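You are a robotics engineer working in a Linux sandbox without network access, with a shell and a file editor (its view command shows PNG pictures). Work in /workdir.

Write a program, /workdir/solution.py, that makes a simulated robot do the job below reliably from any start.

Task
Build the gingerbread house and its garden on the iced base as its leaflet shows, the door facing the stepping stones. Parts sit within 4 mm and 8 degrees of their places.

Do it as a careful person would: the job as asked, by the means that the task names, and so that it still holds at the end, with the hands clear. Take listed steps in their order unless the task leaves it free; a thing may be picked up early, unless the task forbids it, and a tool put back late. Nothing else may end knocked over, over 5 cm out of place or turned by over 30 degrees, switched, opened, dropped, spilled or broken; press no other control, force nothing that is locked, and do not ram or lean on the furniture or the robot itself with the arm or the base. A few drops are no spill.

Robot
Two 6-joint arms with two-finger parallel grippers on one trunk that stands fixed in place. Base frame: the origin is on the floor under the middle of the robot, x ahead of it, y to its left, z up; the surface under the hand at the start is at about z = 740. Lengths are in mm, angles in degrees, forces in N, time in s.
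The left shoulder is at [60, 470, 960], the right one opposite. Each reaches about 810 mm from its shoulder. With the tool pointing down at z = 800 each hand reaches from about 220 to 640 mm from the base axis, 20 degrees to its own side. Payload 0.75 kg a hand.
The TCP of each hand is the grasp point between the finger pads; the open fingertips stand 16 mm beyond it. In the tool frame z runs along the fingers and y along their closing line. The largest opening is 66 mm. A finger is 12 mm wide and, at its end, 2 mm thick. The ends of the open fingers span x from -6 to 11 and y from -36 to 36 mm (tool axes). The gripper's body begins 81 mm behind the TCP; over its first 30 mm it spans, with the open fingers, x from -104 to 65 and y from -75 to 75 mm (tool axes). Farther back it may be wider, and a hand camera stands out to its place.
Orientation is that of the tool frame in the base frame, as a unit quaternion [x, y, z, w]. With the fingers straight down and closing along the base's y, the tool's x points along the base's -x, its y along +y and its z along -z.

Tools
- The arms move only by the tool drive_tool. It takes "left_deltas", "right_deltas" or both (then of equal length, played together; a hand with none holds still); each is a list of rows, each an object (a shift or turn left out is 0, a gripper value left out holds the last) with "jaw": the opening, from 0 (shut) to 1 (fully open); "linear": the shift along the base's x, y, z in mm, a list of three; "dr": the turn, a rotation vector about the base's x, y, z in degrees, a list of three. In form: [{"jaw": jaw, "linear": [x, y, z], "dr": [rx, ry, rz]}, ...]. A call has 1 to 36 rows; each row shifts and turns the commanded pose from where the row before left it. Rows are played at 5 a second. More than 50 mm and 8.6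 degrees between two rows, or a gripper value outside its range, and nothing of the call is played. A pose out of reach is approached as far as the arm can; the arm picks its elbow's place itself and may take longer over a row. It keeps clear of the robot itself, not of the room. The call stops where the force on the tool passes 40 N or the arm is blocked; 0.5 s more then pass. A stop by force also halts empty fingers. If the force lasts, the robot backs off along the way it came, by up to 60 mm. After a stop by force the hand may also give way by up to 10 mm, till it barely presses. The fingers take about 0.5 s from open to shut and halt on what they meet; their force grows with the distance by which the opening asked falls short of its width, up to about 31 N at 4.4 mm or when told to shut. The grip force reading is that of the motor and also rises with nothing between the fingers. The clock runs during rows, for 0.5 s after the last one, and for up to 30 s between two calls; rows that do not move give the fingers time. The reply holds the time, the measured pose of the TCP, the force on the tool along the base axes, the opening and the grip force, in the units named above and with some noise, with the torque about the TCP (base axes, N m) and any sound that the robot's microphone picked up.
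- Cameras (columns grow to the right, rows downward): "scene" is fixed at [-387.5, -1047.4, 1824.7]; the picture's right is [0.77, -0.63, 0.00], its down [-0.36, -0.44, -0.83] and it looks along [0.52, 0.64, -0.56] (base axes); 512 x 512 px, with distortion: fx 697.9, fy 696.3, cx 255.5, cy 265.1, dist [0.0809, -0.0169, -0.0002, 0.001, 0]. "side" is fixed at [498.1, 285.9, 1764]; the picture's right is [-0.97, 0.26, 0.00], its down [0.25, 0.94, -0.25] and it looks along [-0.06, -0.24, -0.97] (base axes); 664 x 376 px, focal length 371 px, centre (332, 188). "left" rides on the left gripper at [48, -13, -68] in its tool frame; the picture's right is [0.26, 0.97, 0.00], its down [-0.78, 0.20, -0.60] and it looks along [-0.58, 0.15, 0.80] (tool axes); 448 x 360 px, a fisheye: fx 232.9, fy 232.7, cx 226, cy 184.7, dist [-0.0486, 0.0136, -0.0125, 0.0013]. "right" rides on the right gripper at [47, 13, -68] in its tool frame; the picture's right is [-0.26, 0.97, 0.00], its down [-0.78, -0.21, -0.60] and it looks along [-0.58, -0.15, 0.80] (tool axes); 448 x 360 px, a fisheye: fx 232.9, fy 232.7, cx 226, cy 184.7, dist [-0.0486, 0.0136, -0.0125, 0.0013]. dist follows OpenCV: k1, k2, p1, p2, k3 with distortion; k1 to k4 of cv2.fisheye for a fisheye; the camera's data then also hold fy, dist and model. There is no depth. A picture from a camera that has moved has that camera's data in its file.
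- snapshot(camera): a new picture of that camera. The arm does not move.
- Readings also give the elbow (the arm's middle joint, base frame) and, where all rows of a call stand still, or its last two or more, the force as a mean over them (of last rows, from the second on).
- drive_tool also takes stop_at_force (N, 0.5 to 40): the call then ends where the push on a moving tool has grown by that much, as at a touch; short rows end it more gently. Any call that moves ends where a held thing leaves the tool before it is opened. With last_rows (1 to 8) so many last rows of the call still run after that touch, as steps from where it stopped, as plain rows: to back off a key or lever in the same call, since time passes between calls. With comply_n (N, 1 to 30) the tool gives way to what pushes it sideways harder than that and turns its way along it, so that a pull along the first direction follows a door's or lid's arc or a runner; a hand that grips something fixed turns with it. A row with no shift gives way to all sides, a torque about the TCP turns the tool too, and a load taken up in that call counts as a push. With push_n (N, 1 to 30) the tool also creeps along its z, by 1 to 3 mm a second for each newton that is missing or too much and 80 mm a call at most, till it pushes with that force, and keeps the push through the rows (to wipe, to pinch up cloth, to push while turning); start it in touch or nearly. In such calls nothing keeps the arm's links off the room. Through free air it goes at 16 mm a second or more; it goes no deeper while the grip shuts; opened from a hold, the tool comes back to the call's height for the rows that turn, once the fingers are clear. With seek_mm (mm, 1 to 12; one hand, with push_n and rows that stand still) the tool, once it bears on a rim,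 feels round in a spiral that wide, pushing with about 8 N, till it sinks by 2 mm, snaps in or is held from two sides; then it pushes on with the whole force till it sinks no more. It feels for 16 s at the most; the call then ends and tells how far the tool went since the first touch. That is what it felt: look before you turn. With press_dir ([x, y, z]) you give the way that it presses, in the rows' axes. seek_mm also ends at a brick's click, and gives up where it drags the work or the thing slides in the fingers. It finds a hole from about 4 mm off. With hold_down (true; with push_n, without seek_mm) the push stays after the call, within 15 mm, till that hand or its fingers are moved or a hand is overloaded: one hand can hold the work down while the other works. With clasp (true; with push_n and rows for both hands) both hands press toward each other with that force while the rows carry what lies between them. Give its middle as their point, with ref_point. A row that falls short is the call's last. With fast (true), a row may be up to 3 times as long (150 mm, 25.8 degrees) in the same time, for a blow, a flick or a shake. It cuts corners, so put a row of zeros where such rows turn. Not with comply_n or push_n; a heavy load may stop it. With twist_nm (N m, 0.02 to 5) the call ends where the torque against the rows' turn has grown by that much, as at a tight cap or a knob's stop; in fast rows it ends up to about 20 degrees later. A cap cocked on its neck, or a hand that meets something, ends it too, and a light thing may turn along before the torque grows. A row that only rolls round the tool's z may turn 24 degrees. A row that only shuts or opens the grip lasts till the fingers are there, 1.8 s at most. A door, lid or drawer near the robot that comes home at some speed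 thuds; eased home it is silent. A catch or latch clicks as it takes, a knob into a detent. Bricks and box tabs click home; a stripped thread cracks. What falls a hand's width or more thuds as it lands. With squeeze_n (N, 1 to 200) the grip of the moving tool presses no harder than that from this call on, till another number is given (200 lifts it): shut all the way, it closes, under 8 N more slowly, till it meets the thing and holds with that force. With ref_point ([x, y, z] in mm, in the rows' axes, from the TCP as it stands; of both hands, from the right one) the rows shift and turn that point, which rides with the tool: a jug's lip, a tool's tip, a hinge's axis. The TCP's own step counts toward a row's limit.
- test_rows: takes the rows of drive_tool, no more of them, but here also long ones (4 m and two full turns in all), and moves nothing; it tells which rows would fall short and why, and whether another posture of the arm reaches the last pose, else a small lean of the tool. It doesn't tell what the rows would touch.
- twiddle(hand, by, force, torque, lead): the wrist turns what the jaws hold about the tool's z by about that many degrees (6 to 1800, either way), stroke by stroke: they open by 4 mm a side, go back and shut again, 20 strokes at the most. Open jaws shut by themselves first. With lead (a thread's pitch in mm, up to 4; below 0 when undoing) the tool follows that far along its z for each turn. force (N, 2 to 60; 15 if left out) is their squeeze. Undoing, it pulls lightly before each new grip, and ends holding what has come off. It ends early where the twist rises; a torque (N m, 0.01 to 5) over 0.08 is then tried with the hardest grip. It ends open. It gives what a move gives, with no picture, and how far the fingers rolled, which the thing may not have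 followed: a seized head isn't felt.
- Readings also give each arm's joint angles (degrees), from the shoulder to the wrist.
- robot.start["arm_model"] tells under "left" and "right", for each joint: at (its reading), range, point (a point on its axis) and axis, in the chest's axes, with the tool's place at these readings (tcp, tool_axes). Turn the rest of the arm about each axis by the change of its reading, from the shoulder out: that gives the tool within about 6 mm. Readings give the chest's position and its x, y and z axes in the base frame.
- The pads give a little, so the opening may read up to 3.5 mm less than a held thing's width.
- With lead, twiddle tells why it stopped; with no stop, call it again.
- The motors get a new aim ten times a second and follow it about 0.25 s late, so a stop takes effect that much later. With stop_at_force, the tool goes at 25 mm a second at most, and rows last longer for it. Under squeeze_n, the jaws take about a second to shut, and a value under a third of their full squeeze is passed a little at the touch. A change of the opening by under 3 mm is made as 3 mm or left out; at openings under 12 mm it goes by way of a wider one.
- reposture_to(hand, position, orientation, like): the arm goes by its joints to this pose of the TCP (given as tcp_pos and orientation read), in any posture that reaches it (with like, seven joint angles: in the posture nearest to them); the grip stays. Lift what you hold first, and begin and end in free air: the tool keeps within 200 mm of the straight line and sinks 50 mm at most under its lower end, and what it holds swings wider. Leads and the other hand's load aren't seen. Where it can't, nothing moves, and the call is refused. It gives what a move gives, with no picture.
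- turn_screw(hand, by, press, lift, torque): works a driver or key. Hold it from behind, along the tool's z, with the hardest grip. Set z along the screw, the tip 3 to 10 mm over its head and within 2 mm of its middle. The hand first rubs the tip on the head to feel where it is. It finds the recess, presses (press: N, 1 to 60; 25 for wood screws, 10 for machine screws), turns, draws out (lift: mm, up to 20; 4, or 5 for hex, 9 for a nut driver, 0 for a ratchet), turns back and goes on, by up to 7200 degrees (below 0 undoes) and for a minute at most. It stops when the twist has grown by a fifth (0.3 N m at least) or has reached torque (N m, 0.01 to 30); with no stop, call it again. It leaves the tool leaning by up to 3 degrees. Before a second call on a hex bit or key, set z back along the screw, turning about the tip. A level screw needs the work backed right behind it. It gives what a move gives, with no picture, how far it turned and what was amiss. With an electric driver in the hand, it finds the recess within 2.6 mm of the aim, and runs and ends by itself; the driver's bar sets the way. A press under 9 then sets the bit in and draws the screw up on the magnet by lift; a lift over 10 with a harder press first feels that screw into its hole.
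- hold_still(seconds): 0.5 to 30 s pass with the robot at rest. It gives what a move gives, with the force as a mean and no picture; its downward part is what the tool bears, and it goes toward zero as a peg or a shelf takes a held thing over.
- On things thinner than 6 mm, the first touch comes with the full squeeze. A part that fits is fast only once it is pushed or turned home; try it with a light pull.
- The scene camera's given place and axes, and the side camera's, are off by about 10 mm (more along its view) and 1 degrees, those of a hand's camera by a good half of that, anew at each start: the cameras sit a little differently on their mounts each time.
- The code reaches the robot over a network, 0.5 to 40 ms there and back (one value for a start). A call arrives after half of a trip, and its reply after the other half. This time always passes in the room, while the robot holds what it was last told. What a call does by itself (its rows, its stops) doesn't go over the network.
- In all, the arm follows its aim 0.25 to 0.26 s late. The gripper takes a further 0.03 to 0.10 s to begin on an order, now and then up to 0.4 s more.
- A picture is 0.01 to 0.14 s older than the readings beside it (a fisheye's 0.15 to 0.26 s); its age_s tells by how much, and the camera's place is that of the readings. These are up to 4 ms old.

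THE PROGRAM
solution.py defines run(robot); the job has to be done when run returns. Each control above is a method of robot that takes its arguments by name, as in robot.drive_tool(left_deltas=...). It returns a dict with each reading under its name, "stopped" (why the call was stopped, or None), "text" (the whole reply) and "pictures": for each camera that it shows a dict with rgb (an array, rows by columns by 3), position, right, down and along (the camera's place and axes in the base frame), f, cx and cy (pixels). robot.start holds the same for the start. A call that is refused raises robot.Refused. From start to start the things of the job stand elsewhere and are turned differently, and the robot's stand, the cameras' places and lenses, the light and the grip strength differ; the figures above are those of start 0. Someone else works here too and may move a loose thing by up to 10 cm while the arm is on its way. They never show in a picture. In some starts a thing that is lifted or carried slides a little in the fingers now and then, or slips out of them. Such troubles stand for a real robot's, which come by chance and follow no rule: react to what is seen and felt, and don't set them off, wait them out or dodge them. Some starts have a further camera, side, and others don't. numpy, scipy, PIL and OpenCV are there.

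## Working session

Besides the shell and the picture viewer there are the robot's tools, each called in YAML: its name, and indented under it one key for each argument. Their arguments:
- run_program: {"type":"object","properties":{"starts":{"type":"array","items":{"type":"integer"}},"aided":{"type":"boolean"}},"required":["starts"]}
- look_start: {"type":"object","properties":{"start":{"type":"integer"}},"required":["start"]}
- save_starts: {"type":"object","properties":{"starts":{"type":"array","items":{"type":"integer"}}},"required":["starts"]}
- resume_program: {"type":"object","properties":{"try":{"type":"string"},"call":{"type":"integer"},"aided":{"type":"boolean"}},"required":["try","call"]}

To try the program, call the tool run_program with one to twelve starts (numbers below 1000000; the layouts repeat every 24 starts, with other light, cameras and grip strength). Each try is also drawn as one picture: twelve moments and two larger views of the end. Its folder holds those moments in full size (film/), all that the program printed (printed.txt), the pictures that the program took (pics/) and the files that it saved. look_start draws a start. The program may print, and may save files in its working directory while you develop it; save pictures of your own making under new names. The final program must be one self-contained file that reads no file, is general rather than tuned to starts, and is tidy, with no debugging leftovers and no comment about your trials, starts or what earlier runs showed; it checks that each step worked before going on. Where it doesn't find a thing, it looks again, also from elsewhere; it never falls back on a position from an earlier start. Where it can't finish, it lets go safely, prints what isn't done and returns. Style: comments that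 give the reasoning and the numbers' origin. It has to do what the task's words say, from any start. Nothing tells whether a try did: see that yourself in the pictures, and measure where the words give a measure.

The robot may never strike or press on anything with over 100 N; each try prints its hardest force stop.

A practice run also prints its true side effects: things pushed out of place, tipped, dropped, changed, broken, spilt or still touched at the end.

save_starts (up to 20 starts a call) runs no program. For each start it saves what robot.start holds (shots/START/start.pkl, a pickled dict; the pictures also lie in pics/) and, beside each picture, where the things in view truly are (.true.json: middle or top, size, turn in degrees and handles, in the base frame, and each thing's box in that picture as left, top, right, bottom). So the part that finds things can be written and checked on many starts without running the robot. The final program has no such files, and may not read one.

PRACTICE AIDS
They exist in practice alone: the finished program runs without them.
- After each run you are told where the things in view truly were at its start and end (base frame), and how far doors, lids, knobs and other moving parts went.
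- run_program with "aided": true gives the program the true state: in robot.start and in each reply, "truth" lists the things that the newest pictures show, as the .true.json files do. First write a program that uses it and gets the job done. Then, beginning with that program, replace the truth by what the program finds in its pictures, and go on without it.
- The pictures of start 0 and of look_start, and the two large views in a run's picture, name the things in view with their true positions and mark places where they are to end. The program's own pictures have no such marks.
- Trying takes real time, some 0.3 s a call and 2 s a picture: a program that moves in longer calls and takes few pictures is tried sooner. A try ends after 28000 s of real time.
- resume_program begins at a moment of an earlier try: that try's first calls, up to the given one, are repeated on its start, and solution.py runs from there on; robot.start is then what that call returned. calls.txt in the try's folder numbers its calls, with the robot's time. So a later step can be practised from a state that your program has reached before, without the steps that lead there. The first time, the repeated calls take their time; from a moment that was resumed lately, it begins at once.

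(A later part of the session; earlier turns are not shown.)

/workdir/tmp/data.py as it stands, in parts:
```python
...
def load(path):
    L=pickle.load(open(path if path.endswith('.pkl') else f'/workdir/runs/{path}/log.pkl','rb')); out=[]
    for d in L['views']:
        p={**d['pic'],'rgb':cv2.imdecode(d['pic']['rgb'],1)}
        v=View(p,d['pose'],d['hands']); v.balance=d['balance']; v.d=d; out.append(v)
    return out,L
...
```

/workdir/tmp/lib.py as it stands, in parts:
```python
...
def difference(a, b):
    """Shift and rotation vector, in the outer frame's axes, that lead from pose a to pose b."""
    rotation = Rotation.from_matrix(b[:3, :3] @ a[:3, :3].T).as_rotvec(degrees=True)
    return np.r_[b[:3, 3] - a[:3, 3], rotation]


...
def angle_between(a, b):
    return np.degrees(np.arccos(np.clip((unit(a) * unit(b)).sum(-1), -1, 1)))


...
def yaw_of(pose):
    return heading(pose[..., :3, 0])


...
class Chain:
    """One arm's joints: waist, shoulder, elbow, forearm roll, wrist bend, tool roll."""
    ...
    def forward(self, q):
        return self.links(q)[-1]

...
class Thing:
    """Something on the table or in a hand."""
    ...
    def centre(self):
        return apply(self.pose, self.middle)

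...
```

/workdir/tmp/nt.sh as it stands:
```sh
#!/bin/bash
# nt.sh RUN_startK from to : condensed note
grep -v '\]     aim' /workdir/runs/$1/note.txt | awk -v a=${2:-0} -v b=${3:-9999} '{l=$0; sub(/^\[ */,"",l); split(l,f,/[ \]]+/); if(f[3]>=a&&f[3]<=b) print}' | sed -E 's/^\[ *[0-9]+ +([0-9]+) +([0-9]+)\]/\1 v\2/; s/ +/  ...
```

```bash
cd /workdir/tmp; cat > th.py <<'E'
"th.py RUN view : believed things"
from data import *
import sys
V,L=load(sys.argv[1])
for i in map(int,sys.argv[2:]):
    print('view',i)
    for k,p,s,h in V[i].d['things']:
        t=Thing(k,p); print('  %-13s'%k,t.centre.round(),'yaw %.0f'%yaw_of(p),'tilt %.0f'%angle_between(p[:3,2],Z),'S'*s,'H'*h)
E
python3 th.py 025_start2 34 | grep -E 'rack|fence|tree'; python3 th.py 025_start16 60 | grep -E 'rack|fence|tree';  python3 th.py 025_start1 34 | grep -E 'rack|fence|tree|wall|gable'; python3 sv.py 025_start1 18 19 20 21
```

```text
  rack          [458. 320. 746.] yaw -179 tilt 0  
  footed tree   [419. 275. 777.] yaw -89 tilt 1  
  pointed tree  [378. 274. 782.] yaw -90 tilt 1  
  pointed tree  [418. 364. 781.] yaw -88 tilt 1  
  footed tree   [376. 364. 778.] yaw -88 tilt 1  
  fence         [337. 252. 762.] yaw -89 tilt 1  
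  fence         [336. 319. 762.] yaw -89 tilt 0  
  fence         [553.  68. 750.] yaw 86 tilt 6  
  rack          [401. 182. 748.] yaw -175 tilt 0  
  footed tree   [364. 134. 779.] yaw -86 tilt 1  
  pointed tree  [357. 224. 784.] yaw -84 tilt 0  
  footed tree   [316. 220. 781.] yaw -85 tilt 0  
  pointed tree  [324. 130. 784.] yaw -85 tilt 1  
  fence         [279. 172. 764.] yaw -85 tilt 0  
  fence         [284. 106. 765.] yaw -85 tilt 1  
  fence         [ 545. -130.  748.] yaw -96 tilt 9  
  rack          [448. 314. 747.] yaw -180 tilt 0  
  wall          [490. 315. 775.] yaw -90 tilt 0  
  wall          [531. 315. 775.] yaw -90 tilt 0  
  window gable  [572. 315. 791.] yaw -90 tilt 1  
  footed tree   [449. 269. 778.] yaw -90 tilt 0  
  pointed tree  [408. 269. 784.] yaw -92 tilt 1  
  pointed tree  [448. 359. 784.] yaw -89 tilt 0  
  fence         [367. 248. 764.] yaw -90 tilt 0  
  footed tree   [407. 359. 779.] yaw -89 tilt 2  
  fence         [367. 314. 764.] yaw -90 tilt 0  
  fence         [365. 388. 763.] yaw -89 tilt 4  
```

View /workdir/tmp/a.png

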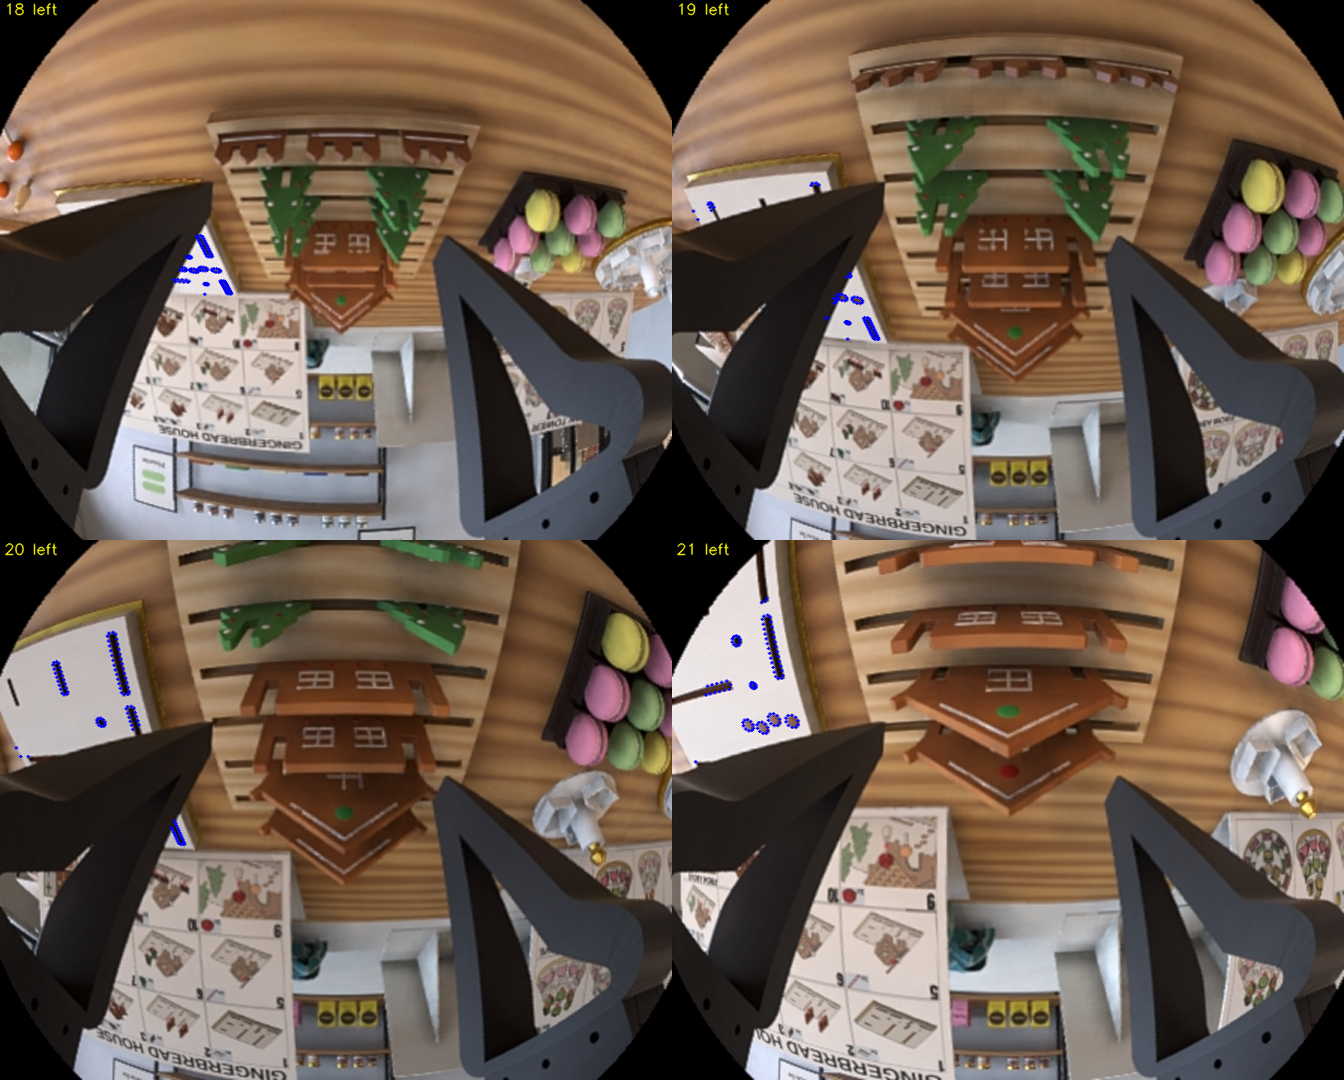

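```bash
cd /workdir; tmp/nt.sh 025_start3 | grep -vE 'confirm|follow|sight_base' | sed -n '1,150p' | cut -c1-150
```

```text
191 v33 prepare missing ['door gable'] ['base [449 81 748]', 'leaflet [842 135 875]', 'rack [425 320 747]', 'block [448 -224 749]', 'roof [555 -162 75
255 v47 take_stock missing ['door gable']
282 v48 drag base [372 21 748] [-80 -60 -0]
328 v54 find_holder base [374 28 748] -177
332 v55 inspect wall [466 323 775]m0.23 n125 [0.1 0.4 0.1 0.3 -0 0.2]
338 v56 pregrasp m0.59 n68 [0.1 0 -0.3 -0.4 0.2 -0.5]
346 v56 closed 5.1/7 force 23.7 [-1 0.3 1.2 -0 -0.1 0.2]
349 v57 gauge v1 try0 m0.65 n41 [0.8 0.4 0.1 0 -1 0] 
349 v57 pick True wall [463 324 796] left tilt 20 gap 5.1 slack 41
354 v58 gauge v1 try1 m0.55 n44 [-1 -1.7 -5.2 3.5 0.5 1.4] 
361 v60 gauge v2 try0 m0.78 n178 [1.5 -0.4 1.9 0.9 -0.2 0.3] 
361 v60 lower wall left tilt 20 slack 17
370 v62 gauge v2 try0 m0.76 n164 [-0.1 -0.3 0.1 1.3 -0.1 0.6] AT [-0.6 -0.6 6.8 -0.6 3.8 -0]
376 v64 gauge v2 try0 m0.80 n147 [0.7 -0.2 -0.5 -0.3 0 0.2] AT [0.9 1.4 6 1.6 -0 -0.2]
379 v66 gauge v2 try0 m0.75 n141 [-0.7 -0.3 0.2 -0.1 -0.5 0.1] AT [-0.1 -0.8 -0.2 -0.1 -0.3 -0]
386 v68 verify SEATED wall [453 3 778]m0.83 n193 [-0 0.2 0.1 0.3 0 0.3]
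390 v69 inspect wall [506 324 774]m0.84 n112 [0.8 1.1 -0.9 0.3 0.3 -0.4]
396 v70 pregrasp m0.57 n66 [-0 -0.5 -0 -0.2 -0 0.1]
403 v70 closed 5.1/7 force 24.2 [-0.5 0.7 0.7 -0 -0 0.2]
406 v71 gauge v1 try0 m0.58 n43 [0.6 0.3 -0.1 -0.3 0.6 -0.3] 
406 v71 pick True wall [504 324 798] left tilt 10 gap 5.1 slack 38
418 v72 gauge v1 try0 m0.63 n43 [-0.5 -1.1 -2.2 3.7 -2.8 1.1] 
425 v74 gauge v2 try0 m0.71 n184 [0.7 0 1.6 0.2 2.6 0] 
425 v74 lower wall left tilt 13 slack 25
434 v76 gauge v2 try0 m0.76 n167 [0 0 0.6 0.3 -0.5 0.1] AT [-1.9 -0.9 7.4 -0.2 3.7 0.1]
440 v78 gauge v2 try0 m0.76 n149 [0.1 0.1 -0.7 -0.5 0.2 0] AT [0.5 1.1 5.9 0.7 2.2 -0.3]
442 v78 lower wall left tilt 14 slack 27
452 v80 gauge v2 try0 m0.73 n152 [-0.2 0.2 0.3 -0.4 -0.1 0] AT [-3.4 1.3 4.4 -0.1 5.1 -0.2]
458 v82 gauge v2 try0 m0.76 n145 [-0 0.1 -0.1 0 0.1 0.1] AT [0.1 0.8 2.7 -0.8 3.4 -0.2]
462 v84 gauge v2 try0 m0.78 n143 [0.4 0.1 -0.1 -0.5 -4.5 0.1] AT [-0.2 0.7 0.7 -0 -1 -0.1]
468 v86 verify SEATED wall [369 -0 778]m0.83 n196 [-0.3 0.8 -0.1 0.1 -0 -0.1]
474 v87 inspect window gable [546 325 791]m0.79 n154 [0.3 0.9 -0.4 -0.3 0.4 -0.3]
480 v88 pregrasp m0.71 n66 [0.8 -1.2 0.2 0.4 -0.1 0.2]
498 v88 closed 4.8/7 force 24.3 [7.4 -1.2 -0.2 0.4 2.4 0.9]
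501 v89 gauge v1 try0 m0.76 n47 [-5.6 -0.8 1.3 -1.8 -5.8 -1.3] 
501 v89 pick True window gable [551 318 819] left tilt 35 gap 4.5 slack 33
515 v90 gauge v1 try0 m0.73 n43 [-2.2 -0.1 1.4 -1.1 0.3 -0.2] 
523 v92 gauge v2 try0 m0.70 n209 [-0.2 0.1 -2.3 -0.8 3.1 0.1] 
523 v92 lower window gable left tilt 40 slack 19
534 v94 gauge v2 try0 m0.72 n212 [-0.3 -0 -0 -1.2 0.6 -0] AT [-9.7 -2.4 47.2 -0.1 4.8 0.6]
538 v96 gauge v2 try0 m0.73 n202 [0.2 -0.2 0.3 -0.8 -0.8 -0.6] AT [-8.7 -2.1 26 -0.1 3.3 0.9]
542 v98 gauge v2 try0 m0.71 n199 [0.1 0.1 -0.6 -1.1 -1.9 0.1] AT [-9.6 -1.4 24.9 0 2.5 0.3]
545 v98 lower window gable left tilt 41 slack 19
556 v100 gauge v2 try0 m0.73 n212 [0 -0 0.3 -0.9 -0.6 0.1] AT [-12.5 -5.6 49.2 -0.9 3.2 0.9]
560 v102 gauge v2 try0 m0.75 n211 [0.1 -0 -0.3 1.9 -0.1 0.6] AT [-14.4 -3 46.2 -2.6 4.8 1.1]
563 v102 lower window gable left tilt 44 slack 19
575 v104 gauge v2 try0 m0.76 n214 [0.1 0 -0 -1.1 -0.7 -0.1] AT [-8.9 -0.4 47.8 2.2 1.8 -0.3]
579 v106 gauge v2 try0 m0.80 n200 [-0.1 -0.1 0.3 -0.5 -0.3 -0.4] AT [-8.5 -2.8 26.5 -0.7 2.7 1.2]
582 v106 lower window gable left tilt 42 slack 19
594 v108 gauge v2 try0 m0.72 n212 [-0.1 0 -0.2 -0.9 0.2 0.2] AT [-9.3 -2.3 50.2 -0.3 2.5 -0.4]
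596 v108 lower window gable left tilt 41 slack 19
607 v110 gauge v2 try0 m0.71 n215 [0.3 -0.3 0.4 0.3 -1.3 -0.3] AT [-7.4 -4.7 49.1 -1.1 0.6 1.4]
611 v112 gauge v2 try0 m0.72 n193 [0.1 -0.2 -0.5 0.5 -1.8 -0.1] AT [-0.9 -2.9 22.6 -1.2 -0.2 0.2]
615 v114 gauge v2 try0 m0.76 n192 [-0.1 -0 0.1 0.2 -0.3 -0] AT [-5.7 -1.4 24.4 -0.1 1.6 0.3]
618 v114 lower window gable left tilt 43 slack 20
629 v116 gauge v2 try0 m0.74 n210 [-0 -0.1 -0.2 -1.1 0.2 0.1] AT [-4.4 -1.7 42.9 0.4 1 -0.5]
633 v118 gauge v2 try0 m0.78 n187 [0 -0.2 0.5 -0.1 -0.6 -0.3] AT [-3.8 -1.7 23.2 -1 0.2 1]
637 v120 gauge v2 try0 m0.77 n192 [0.1 -0 -0.2 0.1 0.2 -0.2] AT [-6.9 -0.6 21.6 -0.3 1.6 0.2]
640 v120 lower window gable left tilt 42 slack 20
651 v122 gauge v2 try0 m0.76 n215 [0 -0.1 -0.1 -1 0.1 0] AT [-2.1 -0.5 48 0.4 0.4 -0.5]
655 v124 gauge v2 try0 m0.76 n193 [0 -0.2 0.1 -0.1 -0.3 -0.2] AT [-0.4 -2.3 23.4 -0.9 0.2 0.9]
658 v126 gauge v2 try0 m0.78 n185 [-0.1 -0.1 -0.2 -0 0.1 -0.3] AT [-3.3 -2.1 22.8 0.2 0.8 0.8]
662 v126 lower window gable left tilt 41 slack 20
671 v128 gauge v2 try0 m0.77 n213 [0.1 -0.1 -0.1 -1 0.2 0.1] AT [0.5 1 46.1 0.5 0.4 -1]
675 v130 gauge v2 try0 m0.75 n193 [0 -0.2 0.3 0 -0.2 -0.3] AT [-0.2 -1.2 24.6 -0.6 0.1 0.8]
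679 v132 gauge v2 try0 m0.75 n190 [-0.1 -0.1 -0.1 -0 -0 -0.1] AT [-1.9 0.8 22.7 0.3 0.4 0.3]
682 v132 lower window gable left tilt 40 slack 20
691 v134 gauge v2 try0 m0.74 n216 [0.2 -0 0.1 -0.9 0 0.1] AT [-1.7 -0.6 48 0.1 0.2 -0.4]
696 v136 gauge v2 try0 m0.75 n190 [-0.2 -0.1 -0.2 0.1 -0.1 -0.2] AT [-1.3 -0.8 24.3 -0.7 0 0.8]
699 v138 gauge v2 try0 m0.73 n193 [-0.4 -0.1 0.2 -0.1 0.1 0.1] AT [-3.6 0.9 22.5 0.3 0.7 0]
702 v138 lower window gable left tilt 40 slack 20
712 v140 gauge v2 try0 m0.78 n211 [-4.2 -0.1 5.1 -0.9 1.2 -0.1] AT [-1.5 1.2 39.9 0.7 1.4 -0.2]
715 v142 gauge v2 try0 m0.76 n196 [-0.1 -0.2 -0 0.1 -0.1 -0.2] AT [1.1 -0.9 25 -0.7 -0.1 1]
719 v144 gauge v2 try0 m0.78 n198 [-0.1 -0.3 0.1 0.4 -0.2 0.1] AT [-2.3 1.5 22.7 -0 0.5 -0.1]
722 v144 lower window gable left tilt 39 slack 20
730 v146 gauge v2 try0 m0.78 n219 [0.3 -0.2 -0.1 -0.9 -0 0.1] AT [-1.3 2.5 49.1 0.9 0.1 -0.8]
735 v148 gauge v2 try0 m0.77 n202 [-0.2 -0.1 0 0.3 -0.1 -0] AT [-0.7 -0.4 24.8 -1 -0.2 0.9]
738 v150 gauge v2 try0 m0.75 n198 [0 -0.3 -0 -0.3 -0 0] AT [-2.3 2.1 22.6 0.4 0.5 -0.4]
741 v150 lower window gable left tilt 39 slack 20
748 v152 gauge v2 try0 m0.76 n219 [-0 -0.2 0.1 -0.8 0 0.1] AT [-0.1 0.7 44.4 0.5 -0.1 -0.3]
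752 v154 gauge v2 try0 m0.77 n199 [-0 -0.1 -0.1 0.1 -0.3 -0.2] AT [-0.2 -1.4 23.6 -0.6 -0.2 0.8]
756 v156 gauge v2 try0 m0.78 n198 [-0 -0.2 0.2 -0 -0.2 -0] AT [-2.3 1.5 22.6 0.4 0.2 -0.1]
759 v156 step TROUBLE the window gable does not go in [('step', 2341), ('build_in', 2318), ('seat', 2126)]
822 v169 take_stock missing ['door gable']
838 v170 gauge v1 try0 m0.72 n37 [-1.3 0.1 0.9 -0.7 -1.9 0.2] 
845 v172 gauge v2 try0 m0.76 n226 [1.4 -0.5 -1.4 -1 2.2 -0.7] 
845 v172 lower window gable left tilt 44 slack 20
856 v174 gauge v2 try0 m0.75 n221 [-0.1 -0.3 -0.3 -1.1 0 -0.6] AT [-6.7 -3 49.9 -0.3 2.6 0.3]
858 v174 lower window gable left tilt 44 slack 20
869 v176 gauge v2 try0 m0.78 n223 [0.2 -0.4 0.1 -1.1 0.1 -0.3] AT [-5.1 -1.7 51.3 -0.4 1.8 0]
872 v176 lower window gable left tilt 43 slack 19
883 v178 gauge v2 try0 m0.77 n223 [-0.1 -0.4 0.5 -1 -0.1 -0.1] AT [-5.1 -1.1 50.6 -0.5 1.2 -0.2]
885 v178 lower window gable left tilt 41 slack 20
896 v180 gauge v2 try0 m0.75 n222 [-1.1 -0.7 1.2 -1.3 0.4 -0.6] AT [-2.2 -1.5 46.2 0.1 0.8 0.4]
900 v182 gauge v2 try0 m0.78 n195 [-0.3 -0.3 0.3 -0.2 -0.2 -0.6] AT [-1.7 -1.4 24.9 -0.8 0.3 0.9]
904 v184 gauge v2 try0 m0.83 n193 [-0.1 -0.2 -0.3 -0 0 -0.5] AT [-2.9 -0.9 23.3 -0.3 0.7 0.4]
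907 v184 lower window gable left tilt 40 slack 20
916 v186 gauge v2 try0 m0.79 n223 [0.1 -0.6 0.1 -1.2 0.1 -0.3] AT [-0.9 -0.7 47.1 0.4 0.4 -0.8]
920 v188 gauge v2 try0 m0.75 n201 [0.2 -0.3 0.1 -0.1 -0.3 -0.7] AT [-0.1 -1 23.7 -1 0.2 1]
924 v190 gauge v2 try0 m0.79 n197 [-0 -0.3 -0.1 0 0 -0.7] AT [-3.6 -0.5 22.8 0.1 0.9 0.7]
927 v190 lower window gable left tilt 40 slack 20
936 v192 gauge v2 try0 m0.75 n223 [-0.1 -0.6 0.1 -1.2 0.2 -0.3] AT [-1.5 -0.4 46.2 0.4 0.4 -1.1]
941 v194 gauge v2 try0 m0.80 n197 [0.2 -0.3 -0.2 -0.2 -0.2 -0.7] AT [-1.9 -0.6 25.1 -0.7 0.1 1.1]
944 v196 gauge v2 try0 m0.79 n202 [-0 -0.3 -0.2 -0.7 0.1 -0.4] AT [-3.4 0.9 22.3 0.4 0.7 -0.5]
948 v196 lower window gable left tilt 40 slack 20
958 v198 gauge v2 try0 m0.73 n222 [-0.1 -0.7 0.3 -1.2 0.2 -0.5] AT [0.2 -1.3 45.9 0.1 0 0]
962 v200 gauge v2 try0 m0.76 n198 [0.1 -0.3 -0.1 -0.2 -0.2 -0.7] AT [0.9 -2.1 24 -0.9 0 0.8]
966 v202 gauge v2 try0 m0.81 n200 [-0.1 -0.6 0 -0.9 0.2 -0.6] AT [-1.1 0.9 23.6 0.7 0.7 -0.1]
969 v202 lower window gable left tilt 40 slack 20
976 v204 gauge v2 try0 m0.78 n221 [-0.2 -0.6 -0.1 -1.2 0.1 -0.2] AT [1.5 1 45.3 -0.1 -0 -0.8]
980 v206 gauge v2 try0 m0.76 n200 [0.2 -0.5 0.3 -0.2 -0.3 -0.8] AT [0.1 -0.2 23.5 -0.5 -0.1 1.2]
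984 v208 gauge v2 try0 m0.79 n205 [0.1 -0.1 -0.4 -0.9 0.1 -0.1] AT [-2.4 1.4 25 0.4 0.6 -0.5]
987 v208 lower window gable left tilt 40 slack 19
994 v210 gauge v2 try0 m0.77 n222 [-0.2 -0.6 0.2 -1.2 0.1 -0.4] AT [-0.1 -0.3 46.4 0.2 0.1 0.1]
999 v212 gauge v2 try0 m0.78 n203 [0.1 0.1 -0.4 -0.7 0.1 0.1] AT [-1.3 -0.5 25.5 -0.5 0.3 0.2]
1002 v214 gauge v2 try0 m0.81 n194 [0.1 -0.4 0.7 -0.2 -0.3 -0.7] AT [-1.8 0.3 23 0.4 -0 1.7]
1006 v214 lower window gable left tilt 39 slack 19
1013 v216 gauge v2 try0 m0.78 n224 [-0 -0.7 -0.9 -1.1 0.3 -0.6] AT [-0.9 0.5 50.5 0.8 0.7 -0.1]
1015 v216 lower window gable left tilt 40 slack 20
1024 v218 gauge v2 try0 m0.78 n224 [-0.1 -0.5 0.3 -1.1 -0 -0.4] AT [-0.9 1.4 50.5 0 0.1 0.1]
1026 v218 lower window gable left tilt 39 slack 19
1033 v220 gauge v2 try0 m0.79 n224 [0.1 -0.6 -0.1 -1.2 -0.1 -0.5] AT [-0.8 -0.2 49.8 0.3 0 0.4]
1036 v220 step TROUBLE the window gable does not go in [('step', 2341), ('build_in', 2318), ('seat', 2126)]
1098 v233 take_stock missing []
1110 v234 gauge v1 try0 m0.72 n35 [-1.7 -0.1 0.7 -0.7 -2.1 0] 
1118 v236 gauge v2 try0 m0.76 n217 [1.3 0.3 -0.1 -0.6 1.9 0] 
1118 v236 lower window gable left tilt 44 slack 20
1128 v238 gauge v2 try0 m0.70 n218 [0.3 0.3 -0.2 -0.6 0.1 0.1] AT [-8.5 0 51.2 -0 2.5 0.4]
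1131 v238 lower window gable left tilt 44 slack 20
1143 v240 gauge v2 try0 m0.74 n220 [-0.1 -0.5 0.3 -1.5 0 -0.3] AT [-5.9 -1.5 46.4 0.6 1.9 -0.2]
1147 v242 gauge v2 try0 m0.78 n211 [0 -0.1 -0.4 -1.2 0 -0.1] AT [-6.3 -0.4 28.2 -0.5 2 -0.1]
1150 v242 lower window gable left tilt 43 slack 19
1161 v244 gauge v2 try0 m0.74 n224 [-0.2 -0.7 0.2 -1.4 -0.1 -0.1] AT [-5 -1.6 48.8 -0 1.2 -0]
1166 v246 gauge v2 try0 m0.78 n206 [0.2 -0.3 -0.1 -1.3 0.2 -0] AT [-3.4 0.5 27.7 -0.6 1.5 -0.3]
1169 v246 lower window gable left tilt 42 slack 19
1179 v248 gauge v2 try0 m0.74 n221 [-0.1 -0.5 0 -1.4 -0.1 -0.3] AT [-1.8 -1.2 43.6 -0.2 0.3 0.1]
1183 v250 gauge v2 try0 m0.77 n196 [0 -0.2 0.1 -1.2 -0.1 -0.2] AT [-3.3 -1.2 24.5 -0.6 0.7 0.1]
1187 v252 gauge v2 try0 m0.76 n197 [-0.1 -0.3 -0.4 -1.1 0 -0.4] AT [-4.1 -0.9 23.1 0.1 0.7 0.7]
1190 v252 lower window gable left tilt 40 slack 19
1198 v254 gauge v2 try0 m0.76 n220 [0.2 -0.6 0.5 -1.4 0.1 -0.4] AT [0.3 -0.7 43.7 -0.1 0.1 0.1]
1203 v256 gauge v2 try0 m0.77 n202 [0.1 -0.4 -0.2 -0.7 -0.2 -0.5] AT [-0.4 -1.4 23.6 -1 0.3 0.9]
1206 v258 gauge v2 try0 m0.80 n193 [-0.2 -0.1 -0.2 -0.1 0 -0.3] AT [-3 -0.2 22.4 -0.3 1 0.6]
1210 v258 lower window gable left tilt 40 slack 19
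1216 v260 gauge v2 try0 m0.77 n225 [0.5 1 -0 -0.2 0.1 0.1] AT [-0.9 1.4 47.8 -0.3 0.1 -0.5]
1220 v262 gauge v2 try0 m0.76 n200 [-0.3 -0.2 0.1 -1 -0.1 -0.2] AT [-2.7 -0.1 26.8 0.7 0.4 0.1]
1224 v262 lower window gable left tilt 39 slack 20
1231 v264 gauge v2 try0 m0.73 n217 [-0.2 -0.6 0.1 -1.2 0 -0.2] AT [0.8 -1.2 42.2 0 -0.1 -0.1]
1235 v266 gauge v2 try0 m0.76 n201 [0.2 0.2 -0.4 -0.6 -0 0.1] AT [-0.7 -1.1 23.2 -0.9 0.3 0.2]
1239 v268 gauge v2 try0 m0.78 n197 [-0.1 -0.2 0.3 0.1 -0.3 -0.2] AT [-1.4 -0.6 22.8 0.1 0 1.2]
1242 v268 lower window gable left tilt 39 slack 20
```

```bash
cd /workdir/tmp; cat > mv.py <<'E'
from data import *
import sys
np.set_printoptions(precision=1,suppress=True,linewidth=190)
L=pickle.load(open(f'/workdir/runs/{sys.argv[1]}/log.pkl','rb')); M=L['moves']
th=float(sys.argv[2]); n=0
for i,(name,q0,g,q,trim,last,k) in enumerate(M):
    e=q-g
    if np.abs(e).max()>th:
        n+=1
        if n<int(sys.argv[3]): print(i,name[0],k,'goal',g,'err',e,'trim',trim, 'xyz',Chain(name).forward(g)[:3,3])
print(n,len(M))
E
python3 mv.py 025_start3 1.8 28
```

```text
99 l 5 goal [ 54.3  45.   70.    6.9  56.9 143.6] err [-0.4 -1.1  2.5  1.6 -2.9 -1.7] trim [-0.  -0.  -0.5 -0.1  0.4  0.3] xyz [367.7   8.1 806.1]
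100 l 6 goal [ 53.9  42.5  71.9   8.3  55.9 142.2] err [-0.2 -1.1  1.9  1.2 -2.5 -1.5] trim [-0.  -0.  -0.5 -0.1  0.4  0.3] xyz [367.4   8.6 821.5]
101 l 3 goal [ 53.7  41.1  74.2   9.3  53.  141.6] err [-0.3 -1.   2.4  1.8 -2.6 -1.8] trim [ 0.   0.1 -0.7 -0.2  0.5  0.4] xyz [367.6   7.9 824.8]
102 l 5 goal [ 53.7  41.9  74.6   9.4  51.8 141.4] err [-0.3 -1.1  2.1  1.3 -2.3 -1.5] trim [ 0.1  0.3 -0.8 -0.4  0.7  0.6] xyz [367.6   7.9 815.8]
103 l 1 goal [ 53.7  41.9  74.6   9.4  51.8 141.4] err [-0.2 -0.7  1.9  1.5 -2.2 -1.7] trim [ 0.2  0.4 -1.  -0.5  0.8  0.7] xyz [367.6   7.9 815.8]
104 l 1 goal [ 53.7  41.9  74.6   9.4  51.8 141.4] err [-0.1 -0.6  1.8  1.  -2.  -1.1] trim [ 0.2  0.5 -1.1 -0.7  1.   0.9] xyz [367.6   7.9 815.8]
105 l 1 goal [ 53.7  41.9  74.6   9.4  51.8 141.4] err [-0.1 -0.4  1.5  1.1 -1.8 -1.3] trim [ 0.2  0.6 -1.3 -0.8  1.1  1. ] xyz [367.6   7.9 815.8]
106 l 5 goal [ 53.7  42.6  74.8   9.5  50.9 141.2] err [-0.1 -0.   1.2  0.9 -1.9 -1. ] trim [ 0.2  0.6 -1.3 -0.8  1.1  1. ] xyz [367.6   7.9 808.8]
107 l 5 goal [ 53.4  41.8  76.2   9.8  50.3 140.6] err [-0.  -0.7  1.7  1.  -2.2 -1. ] trim [ 0.2  0.6 -1.3 -0.8  1.1  1. ] xyz [367.6  12.4 809.2]
108 l 5 goal [ 54.5  44.8  70.6   6.   56.2 144.2] err [-0.5 -1.7  4.3  2.5 -5.3 -2.5] trim [ 0.2  0.6 -1.3 -0.8  1.1  1. ] xyz [367.8   8.4 805.8]
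109 l 5 goal [ 54.5  46.   69.7   6.4  56.2 144.1] err [-0.5 -2.1  4.1  2.4 -5.1 -2.4] trim [ 0.2  0.6 -1.3 -0.8  1.1  1. ] xyz [367.7   6.6 798.7]
110 l 1 goal [ 54.   43.9  73.9   8.9  51.1 141.7] err [-0.7 -1.2  3.3  3.1 -4.3 -3.1] trim [ 0.2  0.6 -1.3 -0.8  1.1  1. ] xyz [367.1   6.3 800.9]
111 l 10 goal [ 52.4  35.9  79.9  11.8  50.8 138.5] err [-0.9 -1.8  3.8  3.4 -4.2 -3.4] trim [ 0.4  0.8 -1.4 -1.   1.3  1.2] xyz [365.2  21.5 845.5]
112 l 20 goal [ 23.6  15.5 118.2 -31.4  22.   35.5] err [-0.8  1.6 -3.9  8.5  6.5 -9.2] trim [ 0.4  0.3 -0.7 -0.7  0.6  0.9] xyz [482.8 327.7 851.8]
113 l 21 goal [ 1.5 34.4 85.2 34.5 62.6 75.9] err [-1.6  1.   0.5  4.3  1.1 -4.3] trim [ 0.4  0.  -0.6 -0.6  0.2  0.7] xyz [544.5 357.1 853. ]
114 l 3 goal [ 1.8 35.4 84.5 34.5 62.5 76.5] err [-1.4  0.   0.2  4.1  0.8 -4. ] trim [ 0.5  0.  -0.6 -0.7  0.1  0.8] xyz [546.4 354.8 848. ]
115 l 1 goal [ 1.8 35.4 84.5 34.5 62.5 76.5] err [-1.1  0.  -0.2  3.6  0.7 -3.3] trim [ 0.7  0.  -0.6 -0.9 -0.1  1. ] xyz [546.4 354.8 848. ]
116 l 1 goal [ 1.8 35.4 84.5 34.5 62.5 76.5] err [-1.  -0.   0.5  3.7  0.4 -3.6] trim [ 0.8  0.  -0.7 -1.  -0.2  1.1] xyz [546.4 354.8 848. ]
117 l 1 goal [ 1.8 35.4 84.5 34.5 62.5 76.5] err [-0.8  0.   0.1  3.5  0.5 -3.4] trim [ 1.   0.  -0.7 -1.2 -0.3  1.3] xyz [546.4 354.8 848. ]
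118 l 6 goal [ 3.1 37.5 84.8 35.4 59.8 75.9] err [-0.7  0.8  0.   3.3  0.6 -3.6] trim [ 1.1 -0.1 -0.7 -1.3 -0.5  1.4] xyz [546.9 343.7 829. ]
119 l 1 goal [ 3.1 37.5 84.8 35.4 59.8 75.9] err [-0.5  0.8 -0.   3.3  0.5 -3.4] trim [ 1.2 -0.3 -0.7 -1.5 -0.6  1.6] xyz [546.9 343.7 829. ]
120 l 1 goal [ 3.1 37.5 84.8 35.4 59.8 75.9] err [-0.5  0.6 -0.1  3.2  0.3 -3.4] trim [ 1.4 -0.4 -0.7 -1.6 -0.6  1.7] xyz [546.9 343.7 829. ]
121 l 1 goal [ 3.1 37.5 84.8 35.4 59.8 75.9] err [-0.3  0.2  0.   3.2  0.2 -3.3] trim [ 1.4 -0.5 -0.7 -1.8 -0.7  1.9] xyz [546.9 343.7 829. ]
122 l 6 goal [ 3.9 38.9 84.9 36.  58.3 75.6] err [-0.3  0.4 -0.1  3.1  0.5 -3.3] trim [ 1.5 -0.6 -0.7 -1.9 -0.8  2. ] xyz [547.2 336.7 816.9]
123 l 1 goal [ 3.9 38.9 84.9 36.  58.3 75.6] err [-0.1 -0.1  0.1  2.9  0.  -2.8] trim [ 1.5 -0.5 -0.7 -2.1 -0.8  2.2] xyz [547.2 336.7 816.9]
124 l 1 goal [ 3.9 38.9 84.9 36.  58.3 75.6] err [-0.1  0.2 -0.1  2.7  0.3 -2.8] trim [ 1.6 -0.6 -0.7 -2.2 -0.9  2.3] xyz [547.2 336.7 816.9]
125 l 1 goal [ 3.9 38.9 84.9 36.  58.3 75.6] err [-0.1  0.1  0.1  2.9 -0.1 -3. ] trim [ 1.6 -0.6 -0.7 -2.4 -0.9  2.5] xyz [547.2 336.7 816.9]
223 934
```

```bash
cd /workdir/tmp; python3 sv.py 025_start3 87 93 155 154
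```

```text
(no output)
```

View /workdir/tmp/a.png

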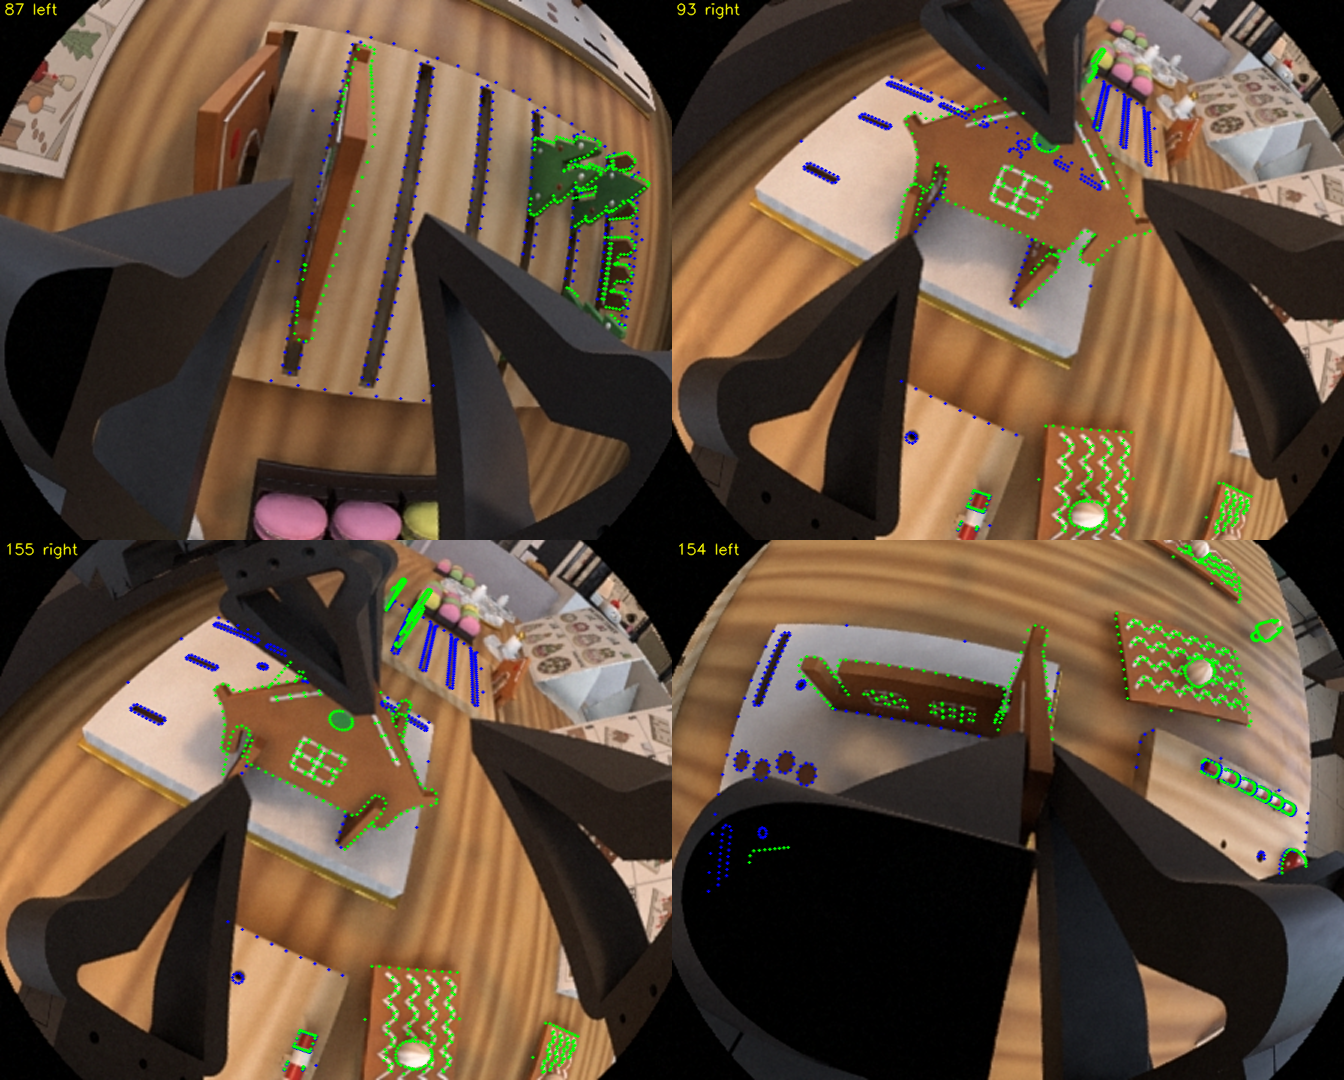

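```bash
cd /workdir/tmp; sed -n '1,3p;150,175p' ../runs/025_start3/calls.txt | cut -c1-260; python3 - <<'E'
from data import *
np.set_printoptions(precision=1,suppress=True,linewidth=190)
L=pickle.load(open(f'/workdir/runs/025_start3/log.pkl','rb')); M=L['moves']
for i in range(88,104):
    name,q0,g,q,trim,last,k=M[i]; c=Chain(name)
    print(i,name[0],k,'goal',g,'err',q-g,'cart',difference(c.forward(g),c.forward(q)))
print([(i,v['call'],v['t']) for i,v in enumerate(L['views'])][72:84])
E
```

```text
1 4.0 s reposture_to
2 6.5 s drive_tool
3 7.2 s reposture_to
150 267.6 s drive_tool
151 267.6 s snapshot
152 269.8 s drive_tool
153 272.3 s drive_tool
154 273.1 s drive_tool
155 273.8 s drive_tool
156 274.5 s drive_tool
157 275.3 s drive_tool
158 276.0 s drive_tool
159 276.9 s drive_tool
160 277.7 s drive_tool
161 278.4 s drive_tool
162 279.6 s drive_tool
163 282.1 s drive_tool
164 284.3 s drive_tool
165 285.0 s drive_tool
166 285.0 s snapshot
167 293.0 s drive_tool
168 297.3 s drive_tool
169 298.0 s drive_tool
170 298.1 s snapshot
171 301.9 s drive_tool
172 302.7 s drive_tool
173 302.7 s snapshot
174 305.7 s drive_tool
175 306.5 s drive_tool
88 l 7 goal [13.2 31.4 92.7 12.1 53.6 97.6] err [-0.  -0.3  0.4  0.1 -0.1 -0.1] cart [-1.5  0.3  0.6 -0.1  0.   0. ]
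89 r 29 goal [ 35.3 -10.9 113.7  -0.   77.3   0.3] err [-0.  -0.1 -0.2 -0.   0.2 -0.2] cart [ 0.1 -0.1  1.2 -0.  -0.   0.2]
90 l 14 goal [ 54.6  39.9  64.3   5.2  67.8 145.5] err [ 0.2  0.1 -0.3 -0.1  0.2 -0.1] cart [-0.9 -1.2  0.2  0.1 -0.1 -0.3]
91 l 6 goal [ 53.   44.2  68.7  11.4  59.5 141.5] err [-0.1 -0.1  0.3 -0.  -0.  -0.2] cart [-0.2  1.5 -0.9  0.2  0.1 -0.1]
92 r 12 goal [ 76.2  32.4  79.2 -31.7  65.   74. ] err [-0.1 -0.1  0.2 -0.  -0.1 -0.1] cart [ 0.8 -0.8  0.1 -0.  -0.   0.1]
93 l 3 goal [ 53.5  41.6  73.2   9.7  54.2 141.2] err [ 0.1  0.1  0.5 -0.  -0.5 -0. ] cart [-1.   0.7 -3.3  0.1 -0.  -0. ]
94 l 5 goal [ 53.5  42.4  73.6   9.8  53.  141. ] err [ 0.1  0.   0.3  0.2 -0.2 -0.3] cart [-1.7  0.1 -1.6  0.   0.1 -0.3]
95 l 1 goal [ 53.5  42.4  73.6   9.8  53.  141. ] err [-0.   0.   0.2  0.1 -0.   0. ] cart [-0.8  1.1 -1.4  0.2  0.2  0.1]
96 l 1 goal [ 53.5  42.4  73.6   9.8  53.  141. ] err [-0.1  0.   0.3  0.1 -0.4 -0.1] cart [ 0.3  0.3 -1.1 -0.1 -0.   0.1]
97 l 5 goal [ 53.5  43.1  73.8   9.9  52.1 140.8] err [-0.   0.1  0.  -0.1 -0.1  0.2] cart [ 0.4  0.3 -1.1  0.1 -0.1  0.2]
98 l 5 goal [ 53.1  42.1  75.7  10.7  51.  139.9] err [ 0.1  0.3 -0.3  0.1 -0.2 -0.1] cart [-0.2 -1.7 -1.9 -0.1 -0.1 -0.2]
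99 l 5 goal [ 54.3  45.   70.    6.9  56.9 143.6] err [-0.4 -1.1  2.5  1.6 -2.9 -1.7] cart [-0.3  0.5 -0.1 -2.  -0.2 -0.3]
100 l 6 goal [ 53.9  42.5  71.9   8.3  55.9 142.2] err [-0.2 -1.1  1.9  1.2 -2.5 -1.5] cart [-0.3 -1.4  2.1 -1.9 -0.6 -0.4]
101 l 3 goal [ 53.7  41.1  74.2   9.3  53.  141.6] err [-0.3 -1.   2.4  1.8 -2.6 -1.8] cart [-1.7  0.8 -0.4 -1.8 -0.1 -0.3]
102 l 5 goal [ 53.7  41.9  74.6   9.4  51.8 141.4] err [-0.3 -1.1  2.1  1.3 -2.3 -1.5] cart [-0.6  0.9  1.6 -1.6 -0.3 -0.2]
103 l 1 goal [ 53.7  41.9  74.6   9.4  51.8 141.4] err [-0.2 -0.7  1.9  1.5 -2.2 -1.7] cart [-1.4  0.7 -1.4 -1.4 -0.1 -0.3]
[(72, 255, 424.1), (73, 257, 424.9), (74, 264, 433.5), (75, 266, 434.3), (76, 270, 439.1), (77, 272, 439.9), (78, 281, 451.8), (79, 283, 452.5), (80, 287, 457.3), (81, 289, 458.1), (82, 292, 461.0), (83, 294, 461.7)]
```

```bash
cd /workdir/tmp; for k in 0 1 2 4 5 6 7 8 9 13 16; do echo == $k; python3 mv.py 025_start$k 1.8 5 | cut -c1-170; done
```

```text
== 0
139 l 11 goal [ 61.   54.1  30.9  15.2 107.3  49.8] err [ 0.3  1.8 -3.1  0.1  1.6  0.5] trim [-0.2 -0.2  0.2 -0.  -0.2 -0.2] xyz [275.3 -21.1 925.8]
141 r 8 goal [ 8.5 51.8 30.8 15.6 94.8 85.4] err [-0.1  0.8 -1.9  0.1  1.1  0.1] trim [ 0.1 -0.   0.1 -0.  -0.2 -0. ] xyz [ 623.7 -331.2  945.1]
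213 l 6 goal [ 30.2  27.1 105.9  -2.4  44.6 -53.6] err [-0.3 -1.9 -0.6 -0.4  0.   0. ] trim [-0.3  0.8  0.4  0.2  0.  -0.4] xyz [424.1 265.1 796.2]
429 l 8 goal [ 50.2  55.6  29.7  21.9 106.   38.5] err [-0.1 -0.5  1.8 -0.3 -0.9 -0.4] trim [ 0.   0.2 -0.2  0.1  0.2  0.2] xyz [350.3   9.2 923.4]
7 523
== 1
99 r 40 goal [  68.8   24.   113.3 -115.5   12.1 -111. ] err [-0.   0.3  0.  -2.4 -0.   2.5] trim [ 0.1 -0.1 -0.   0.2 -0.  -0.2] xyz [285.4   6.6 858.6]
323 r 12 goal [13.  48.1 48.1 35.8 78.6 49.1] err [ 0.2  0.9 -1.9 -0.5  0.7  0.9] trim [-0.1 -0.3  0.3  0.1 -0.2 -0.2] xyz [ 602.8 -227.4  921.5]
337 r 22 goal [ 36.   52.9  30.7  11.1  80.7 141.6] err [-0.   1.7 -3.3  0.   1.6  0.1] trim [ 0.  -0.3  0.3 -0.  -0.2 -0. ] xyz [545.1 -71.4 937.7]
3 351
== 2
0 166
== 4
7 r 15 goal [ 41.6  60.4  26.   19.7  76.1 115. ] err [ 0.  -0.6  2.2  0.2 -1.2 -0.7] trim [ 0.   0.1 -0.1 -0.   0.1  0.1] xyz [502.1   9.7 896.5]
68 l 1 goal [ 69.   38.3  92.5 -21.8  45.5  88.5] err [-1.3  0.6 -2.9  0.9  1.4 -2.1] trim [ 0.  -0.2 -0.2  0.  -0.  -0.1] xyz [281.2  41.2 771.1]
69 l 8 goal [ 67.7  35.4  89.2 -19.7  50.5  84.6] err [-1.2  1.6 -3.4  0.7  1.2 -2.2] trim [ 0.2 -0.3 -0.  -0.1 -0.2  0.1] xyz [294.4  34.7 808. ]
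70 l 5 goal [ 68.6  20.6  99.4 -17.3  45.1  91.3] err [-1.1  1.7 -3.1  0.7  0.5 -1.7] trim [ 0.2 -0.4  0.1 -0.2 -0.2  0.2] xyz [272.6  42.2 882.5]
25 370
== 5
175 r 15 goal [ 26.   55.1  30.2  16.4  75.5 130. ] err [-0.1 -1.1  1.9  0.2 -0.7 -0. ] trim [ 0.1  0.1 -0.2 -0.   0.1  0.1] xyz [ 615.1 -138.4  926.3]
222 r 3 goal [  63.6   55.8   34.9   -3.6   71.3 -112.7] err [-0.1 -0.5  2.  -0.  -1.   0.1] trim [ 0.1  0.3 -0.4  0.   0.2  0. ] xyz [356.8 100.9 885.9]
309 r 16 goal [ 55.1  50.8  41.2 -27.7  80.  -73.2] err [-0.1 -1.3  1.9  0.3 -0.9  0.1] trim [-0.   0.2 -0.1 -0.   0.1 -0. ] xyz [477.3 -31.2 918.2]
3 366
== 6
33 r 7 goal [ 22.4 -48.4 163.5 -23.9  71.4 -72.6] err [ 38.5  21.5 -13.4   7.3  -7.7   9.5] trim [-0.1 -0.1  0.2 -0.2  0.1 -0.1] xyz [ 155.3 -513.7  892.9]
36 r 11 goal [  39.2   18.7   96.7  -24.2   54.5 -112.4] err [  6.6  18.7 -33.3  11.6  11.6 -29.8] trim [-0.2 -0.2  0.3 -0.2 -0.1  0.1] xyz [ 462.3 -227.7  912.7]
38 r 24 goal [ 35.3 -10.9 113.7  -0.   77.3   0.3] err [  12.9   72.7  -98.2   -6.2   12.2 -157.5] trim [-0.3 -0.3  0.3  0.  -0.2  0.2] xyz [ 300. -300. 1000.]
39 r 5 goal [  57.5   53.2   29.8  -21.1   87.8 -139. ] err [ -9.3   9.6 -16.2  15.1   2.9 -19.2] trim [-0.  -0.3  0.3 -0.1 -0.3  0.3] xyz [445.2   0.7 944.6]
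270 350
== 7
251 l 5 goal [ 51.   72.4  19.2 -12.9  87.1  84.1] err [ 0.1 -2.4  3.4  0.1 -1.7  0.2] trim [-0.1  0.6 -1.2  0.1  0.7 -0.3] xyz [477.6  25.1 790.9]
295 r 21 goal [ 2.1 62.2 28.4 18.2 94.3 47.3] err [-0.3 -0.3  2.3 -0.1 -1.3 -0.6] trim [ 0.   0.2 -0.3  0.1  0.2  0.1] xyz [ 633.7 -386.4  855.3]
433 r 31 goal [ 35.3 -10.9 113.7  -0.   77.3   0.3] err [-0.6  0.5 -3.9  1.3  3.5 -1. ] trim [ 0.2 -0.  -0.4 -0.   0.   0.5] xyz [ 300. -300. 1000.]
461 l 7 goal [  60.    60.1   26.8  -11.8   55.8 -159.7] err [ 0.1 -1.2  2.3  0.3 -1.   0.1] trim [-0.   0.2 -0.3 -0.   0.2 -0. ] xyz [ 444.2 -128.3  919.1]
9 536
== 8
122 l 25 goal [ 68.7  60.5  29.1 -27.9  80.   71.8] err [-0.2  1.5 -3.2  0.8  1.5 -1.3] trim [-0.  -0.3  0.5  0.3 -0.3 -0.3] xyz [373.2 -80.2 884.9]
123 l 6 goal [ 69.1  62.7  36.5 -31.3  71.8  76.6] err [-0.2  0.5 -1.9  0.8  0.9 -1. ] trim [ 0.  -0.3  0.4  0.  -0.3 -0. ] xyz [375.6 -79.3 826.3]
342 l 11 goal [20.1 51.5 47.2 26.4 92.4 97.5] err [ 0.   0.7 -2.  -0.   0.8  0.7] trim [-0.  -0.2  0.4 -0.  -0.4 -0.2] xyz [529.9 203.6 879. ]
374 l 12 goal [ 26.1  51.2  52.9  26.4 105.5  43.5] err [ 0.   0.8 -1.9 -0.   1.   0.8] trim [ 0.  -0.3  0.4 -0.  -0.3 -0.1] xyz [443.  187.3 874.4]
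8 505
== 9
12 r 13 goal [  34.    54.8   28.   -12.    75.2 -159.5] err [-0.   1.5 -2.3  0.3  1.2 -0.1] trim [-0.  -0.2  0.1 -0.1 -0.2 -0. ] xyz [ 622.3 -139.   940.5]
32 r 3 goal [ 79.1 -37.1 157.  -17.9  64.4 -76.9] err [-8.3  4.3 -3.2 -2.4  3.5 -8.5] trim [ 0.1 -0.1  0.1  0.1 -0.1  0.2] xyz [ 136.2 -366.2  894.2]
33 r 3 goal [ 67.3 -38.4 146.  -17.6  79.5 -94. ] err [-5.9  4.5 -2.6 -3.6  2.4 -6.2] trim [ 0.2 -0.2  0.2  0.2 -0.2  0.2] xyz [ 162.9 -378.   951.9]
35 r 9 goal [  28.3    3.3  120.8  -30.5   46.1 -116.9] err [-0.2  4.3 -5.6 -5.4  6.   0.8] trim [ 0.2 -0.3  0.3  0.3 -0.3 -0. ] xyz [ 420.6 -358.6  907.9]
161 587
== 13
54 r 1 goal [ 68.5  43.8  81.6 -20.1  50.4  84.1] err [-2.3  0.1 -1.3  0.6  0.1 -2.5] trim [ 0.   0.  -0.2 -0.1  0.1  0.1] xyz [298.2  -9.7 770.5]
55 r 8 goal [ 66.2  40.6  79.8 -18.6  53.9  80. ] err [-2.   1.4 -2.1  0.3  0.2 -2.3] trim [ 0.2 -0.1 -0.1 -0.1  0.1  0.2] xyz [318.2 -12.3 805.7]
57 r 11 goal [ 35.3 -10.9 113.7  -0.   77.3   0.3] err [-2.5  2.  -2.4 -0.1 -0.4 -2.4] trim [ 0.2 -0.2  0.1 -0.1  0.1  0.3] xyz [ 300. -300. 1000.]
60 r 10 goal [31.  38.3 78.6 42.4 71.2 -7.6] err [-1.2  3.  -4.6 -0.9  2.4  0.8] trim [ 0.3 -0.3  0.2  0.1 -0.1  0. ] xyz [ 418.5 -106.1  869.5]
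194 372
== 16
90 r 8 goal [-1.  54.1 30.3 18.6 91.3 74.3] err [-0.1  0.6 -1.8  0.   1.   0.1] trim [ 0.1 -0.3  0.3  0.  -0.2  0. ] xyz [ 651.3 -417.2  927.5]
126 r 10 goal [  16.2   57.3   25.6  -19.9   83.7 -149.7] err [-0.1  1.6 -2.2  0.2  1.3 -0.6] trim [ 0.1 -0.3  0.2 -0.1 -0.1  0.2] xyz [ 680.9 -359.8  925.8]
2 216
```

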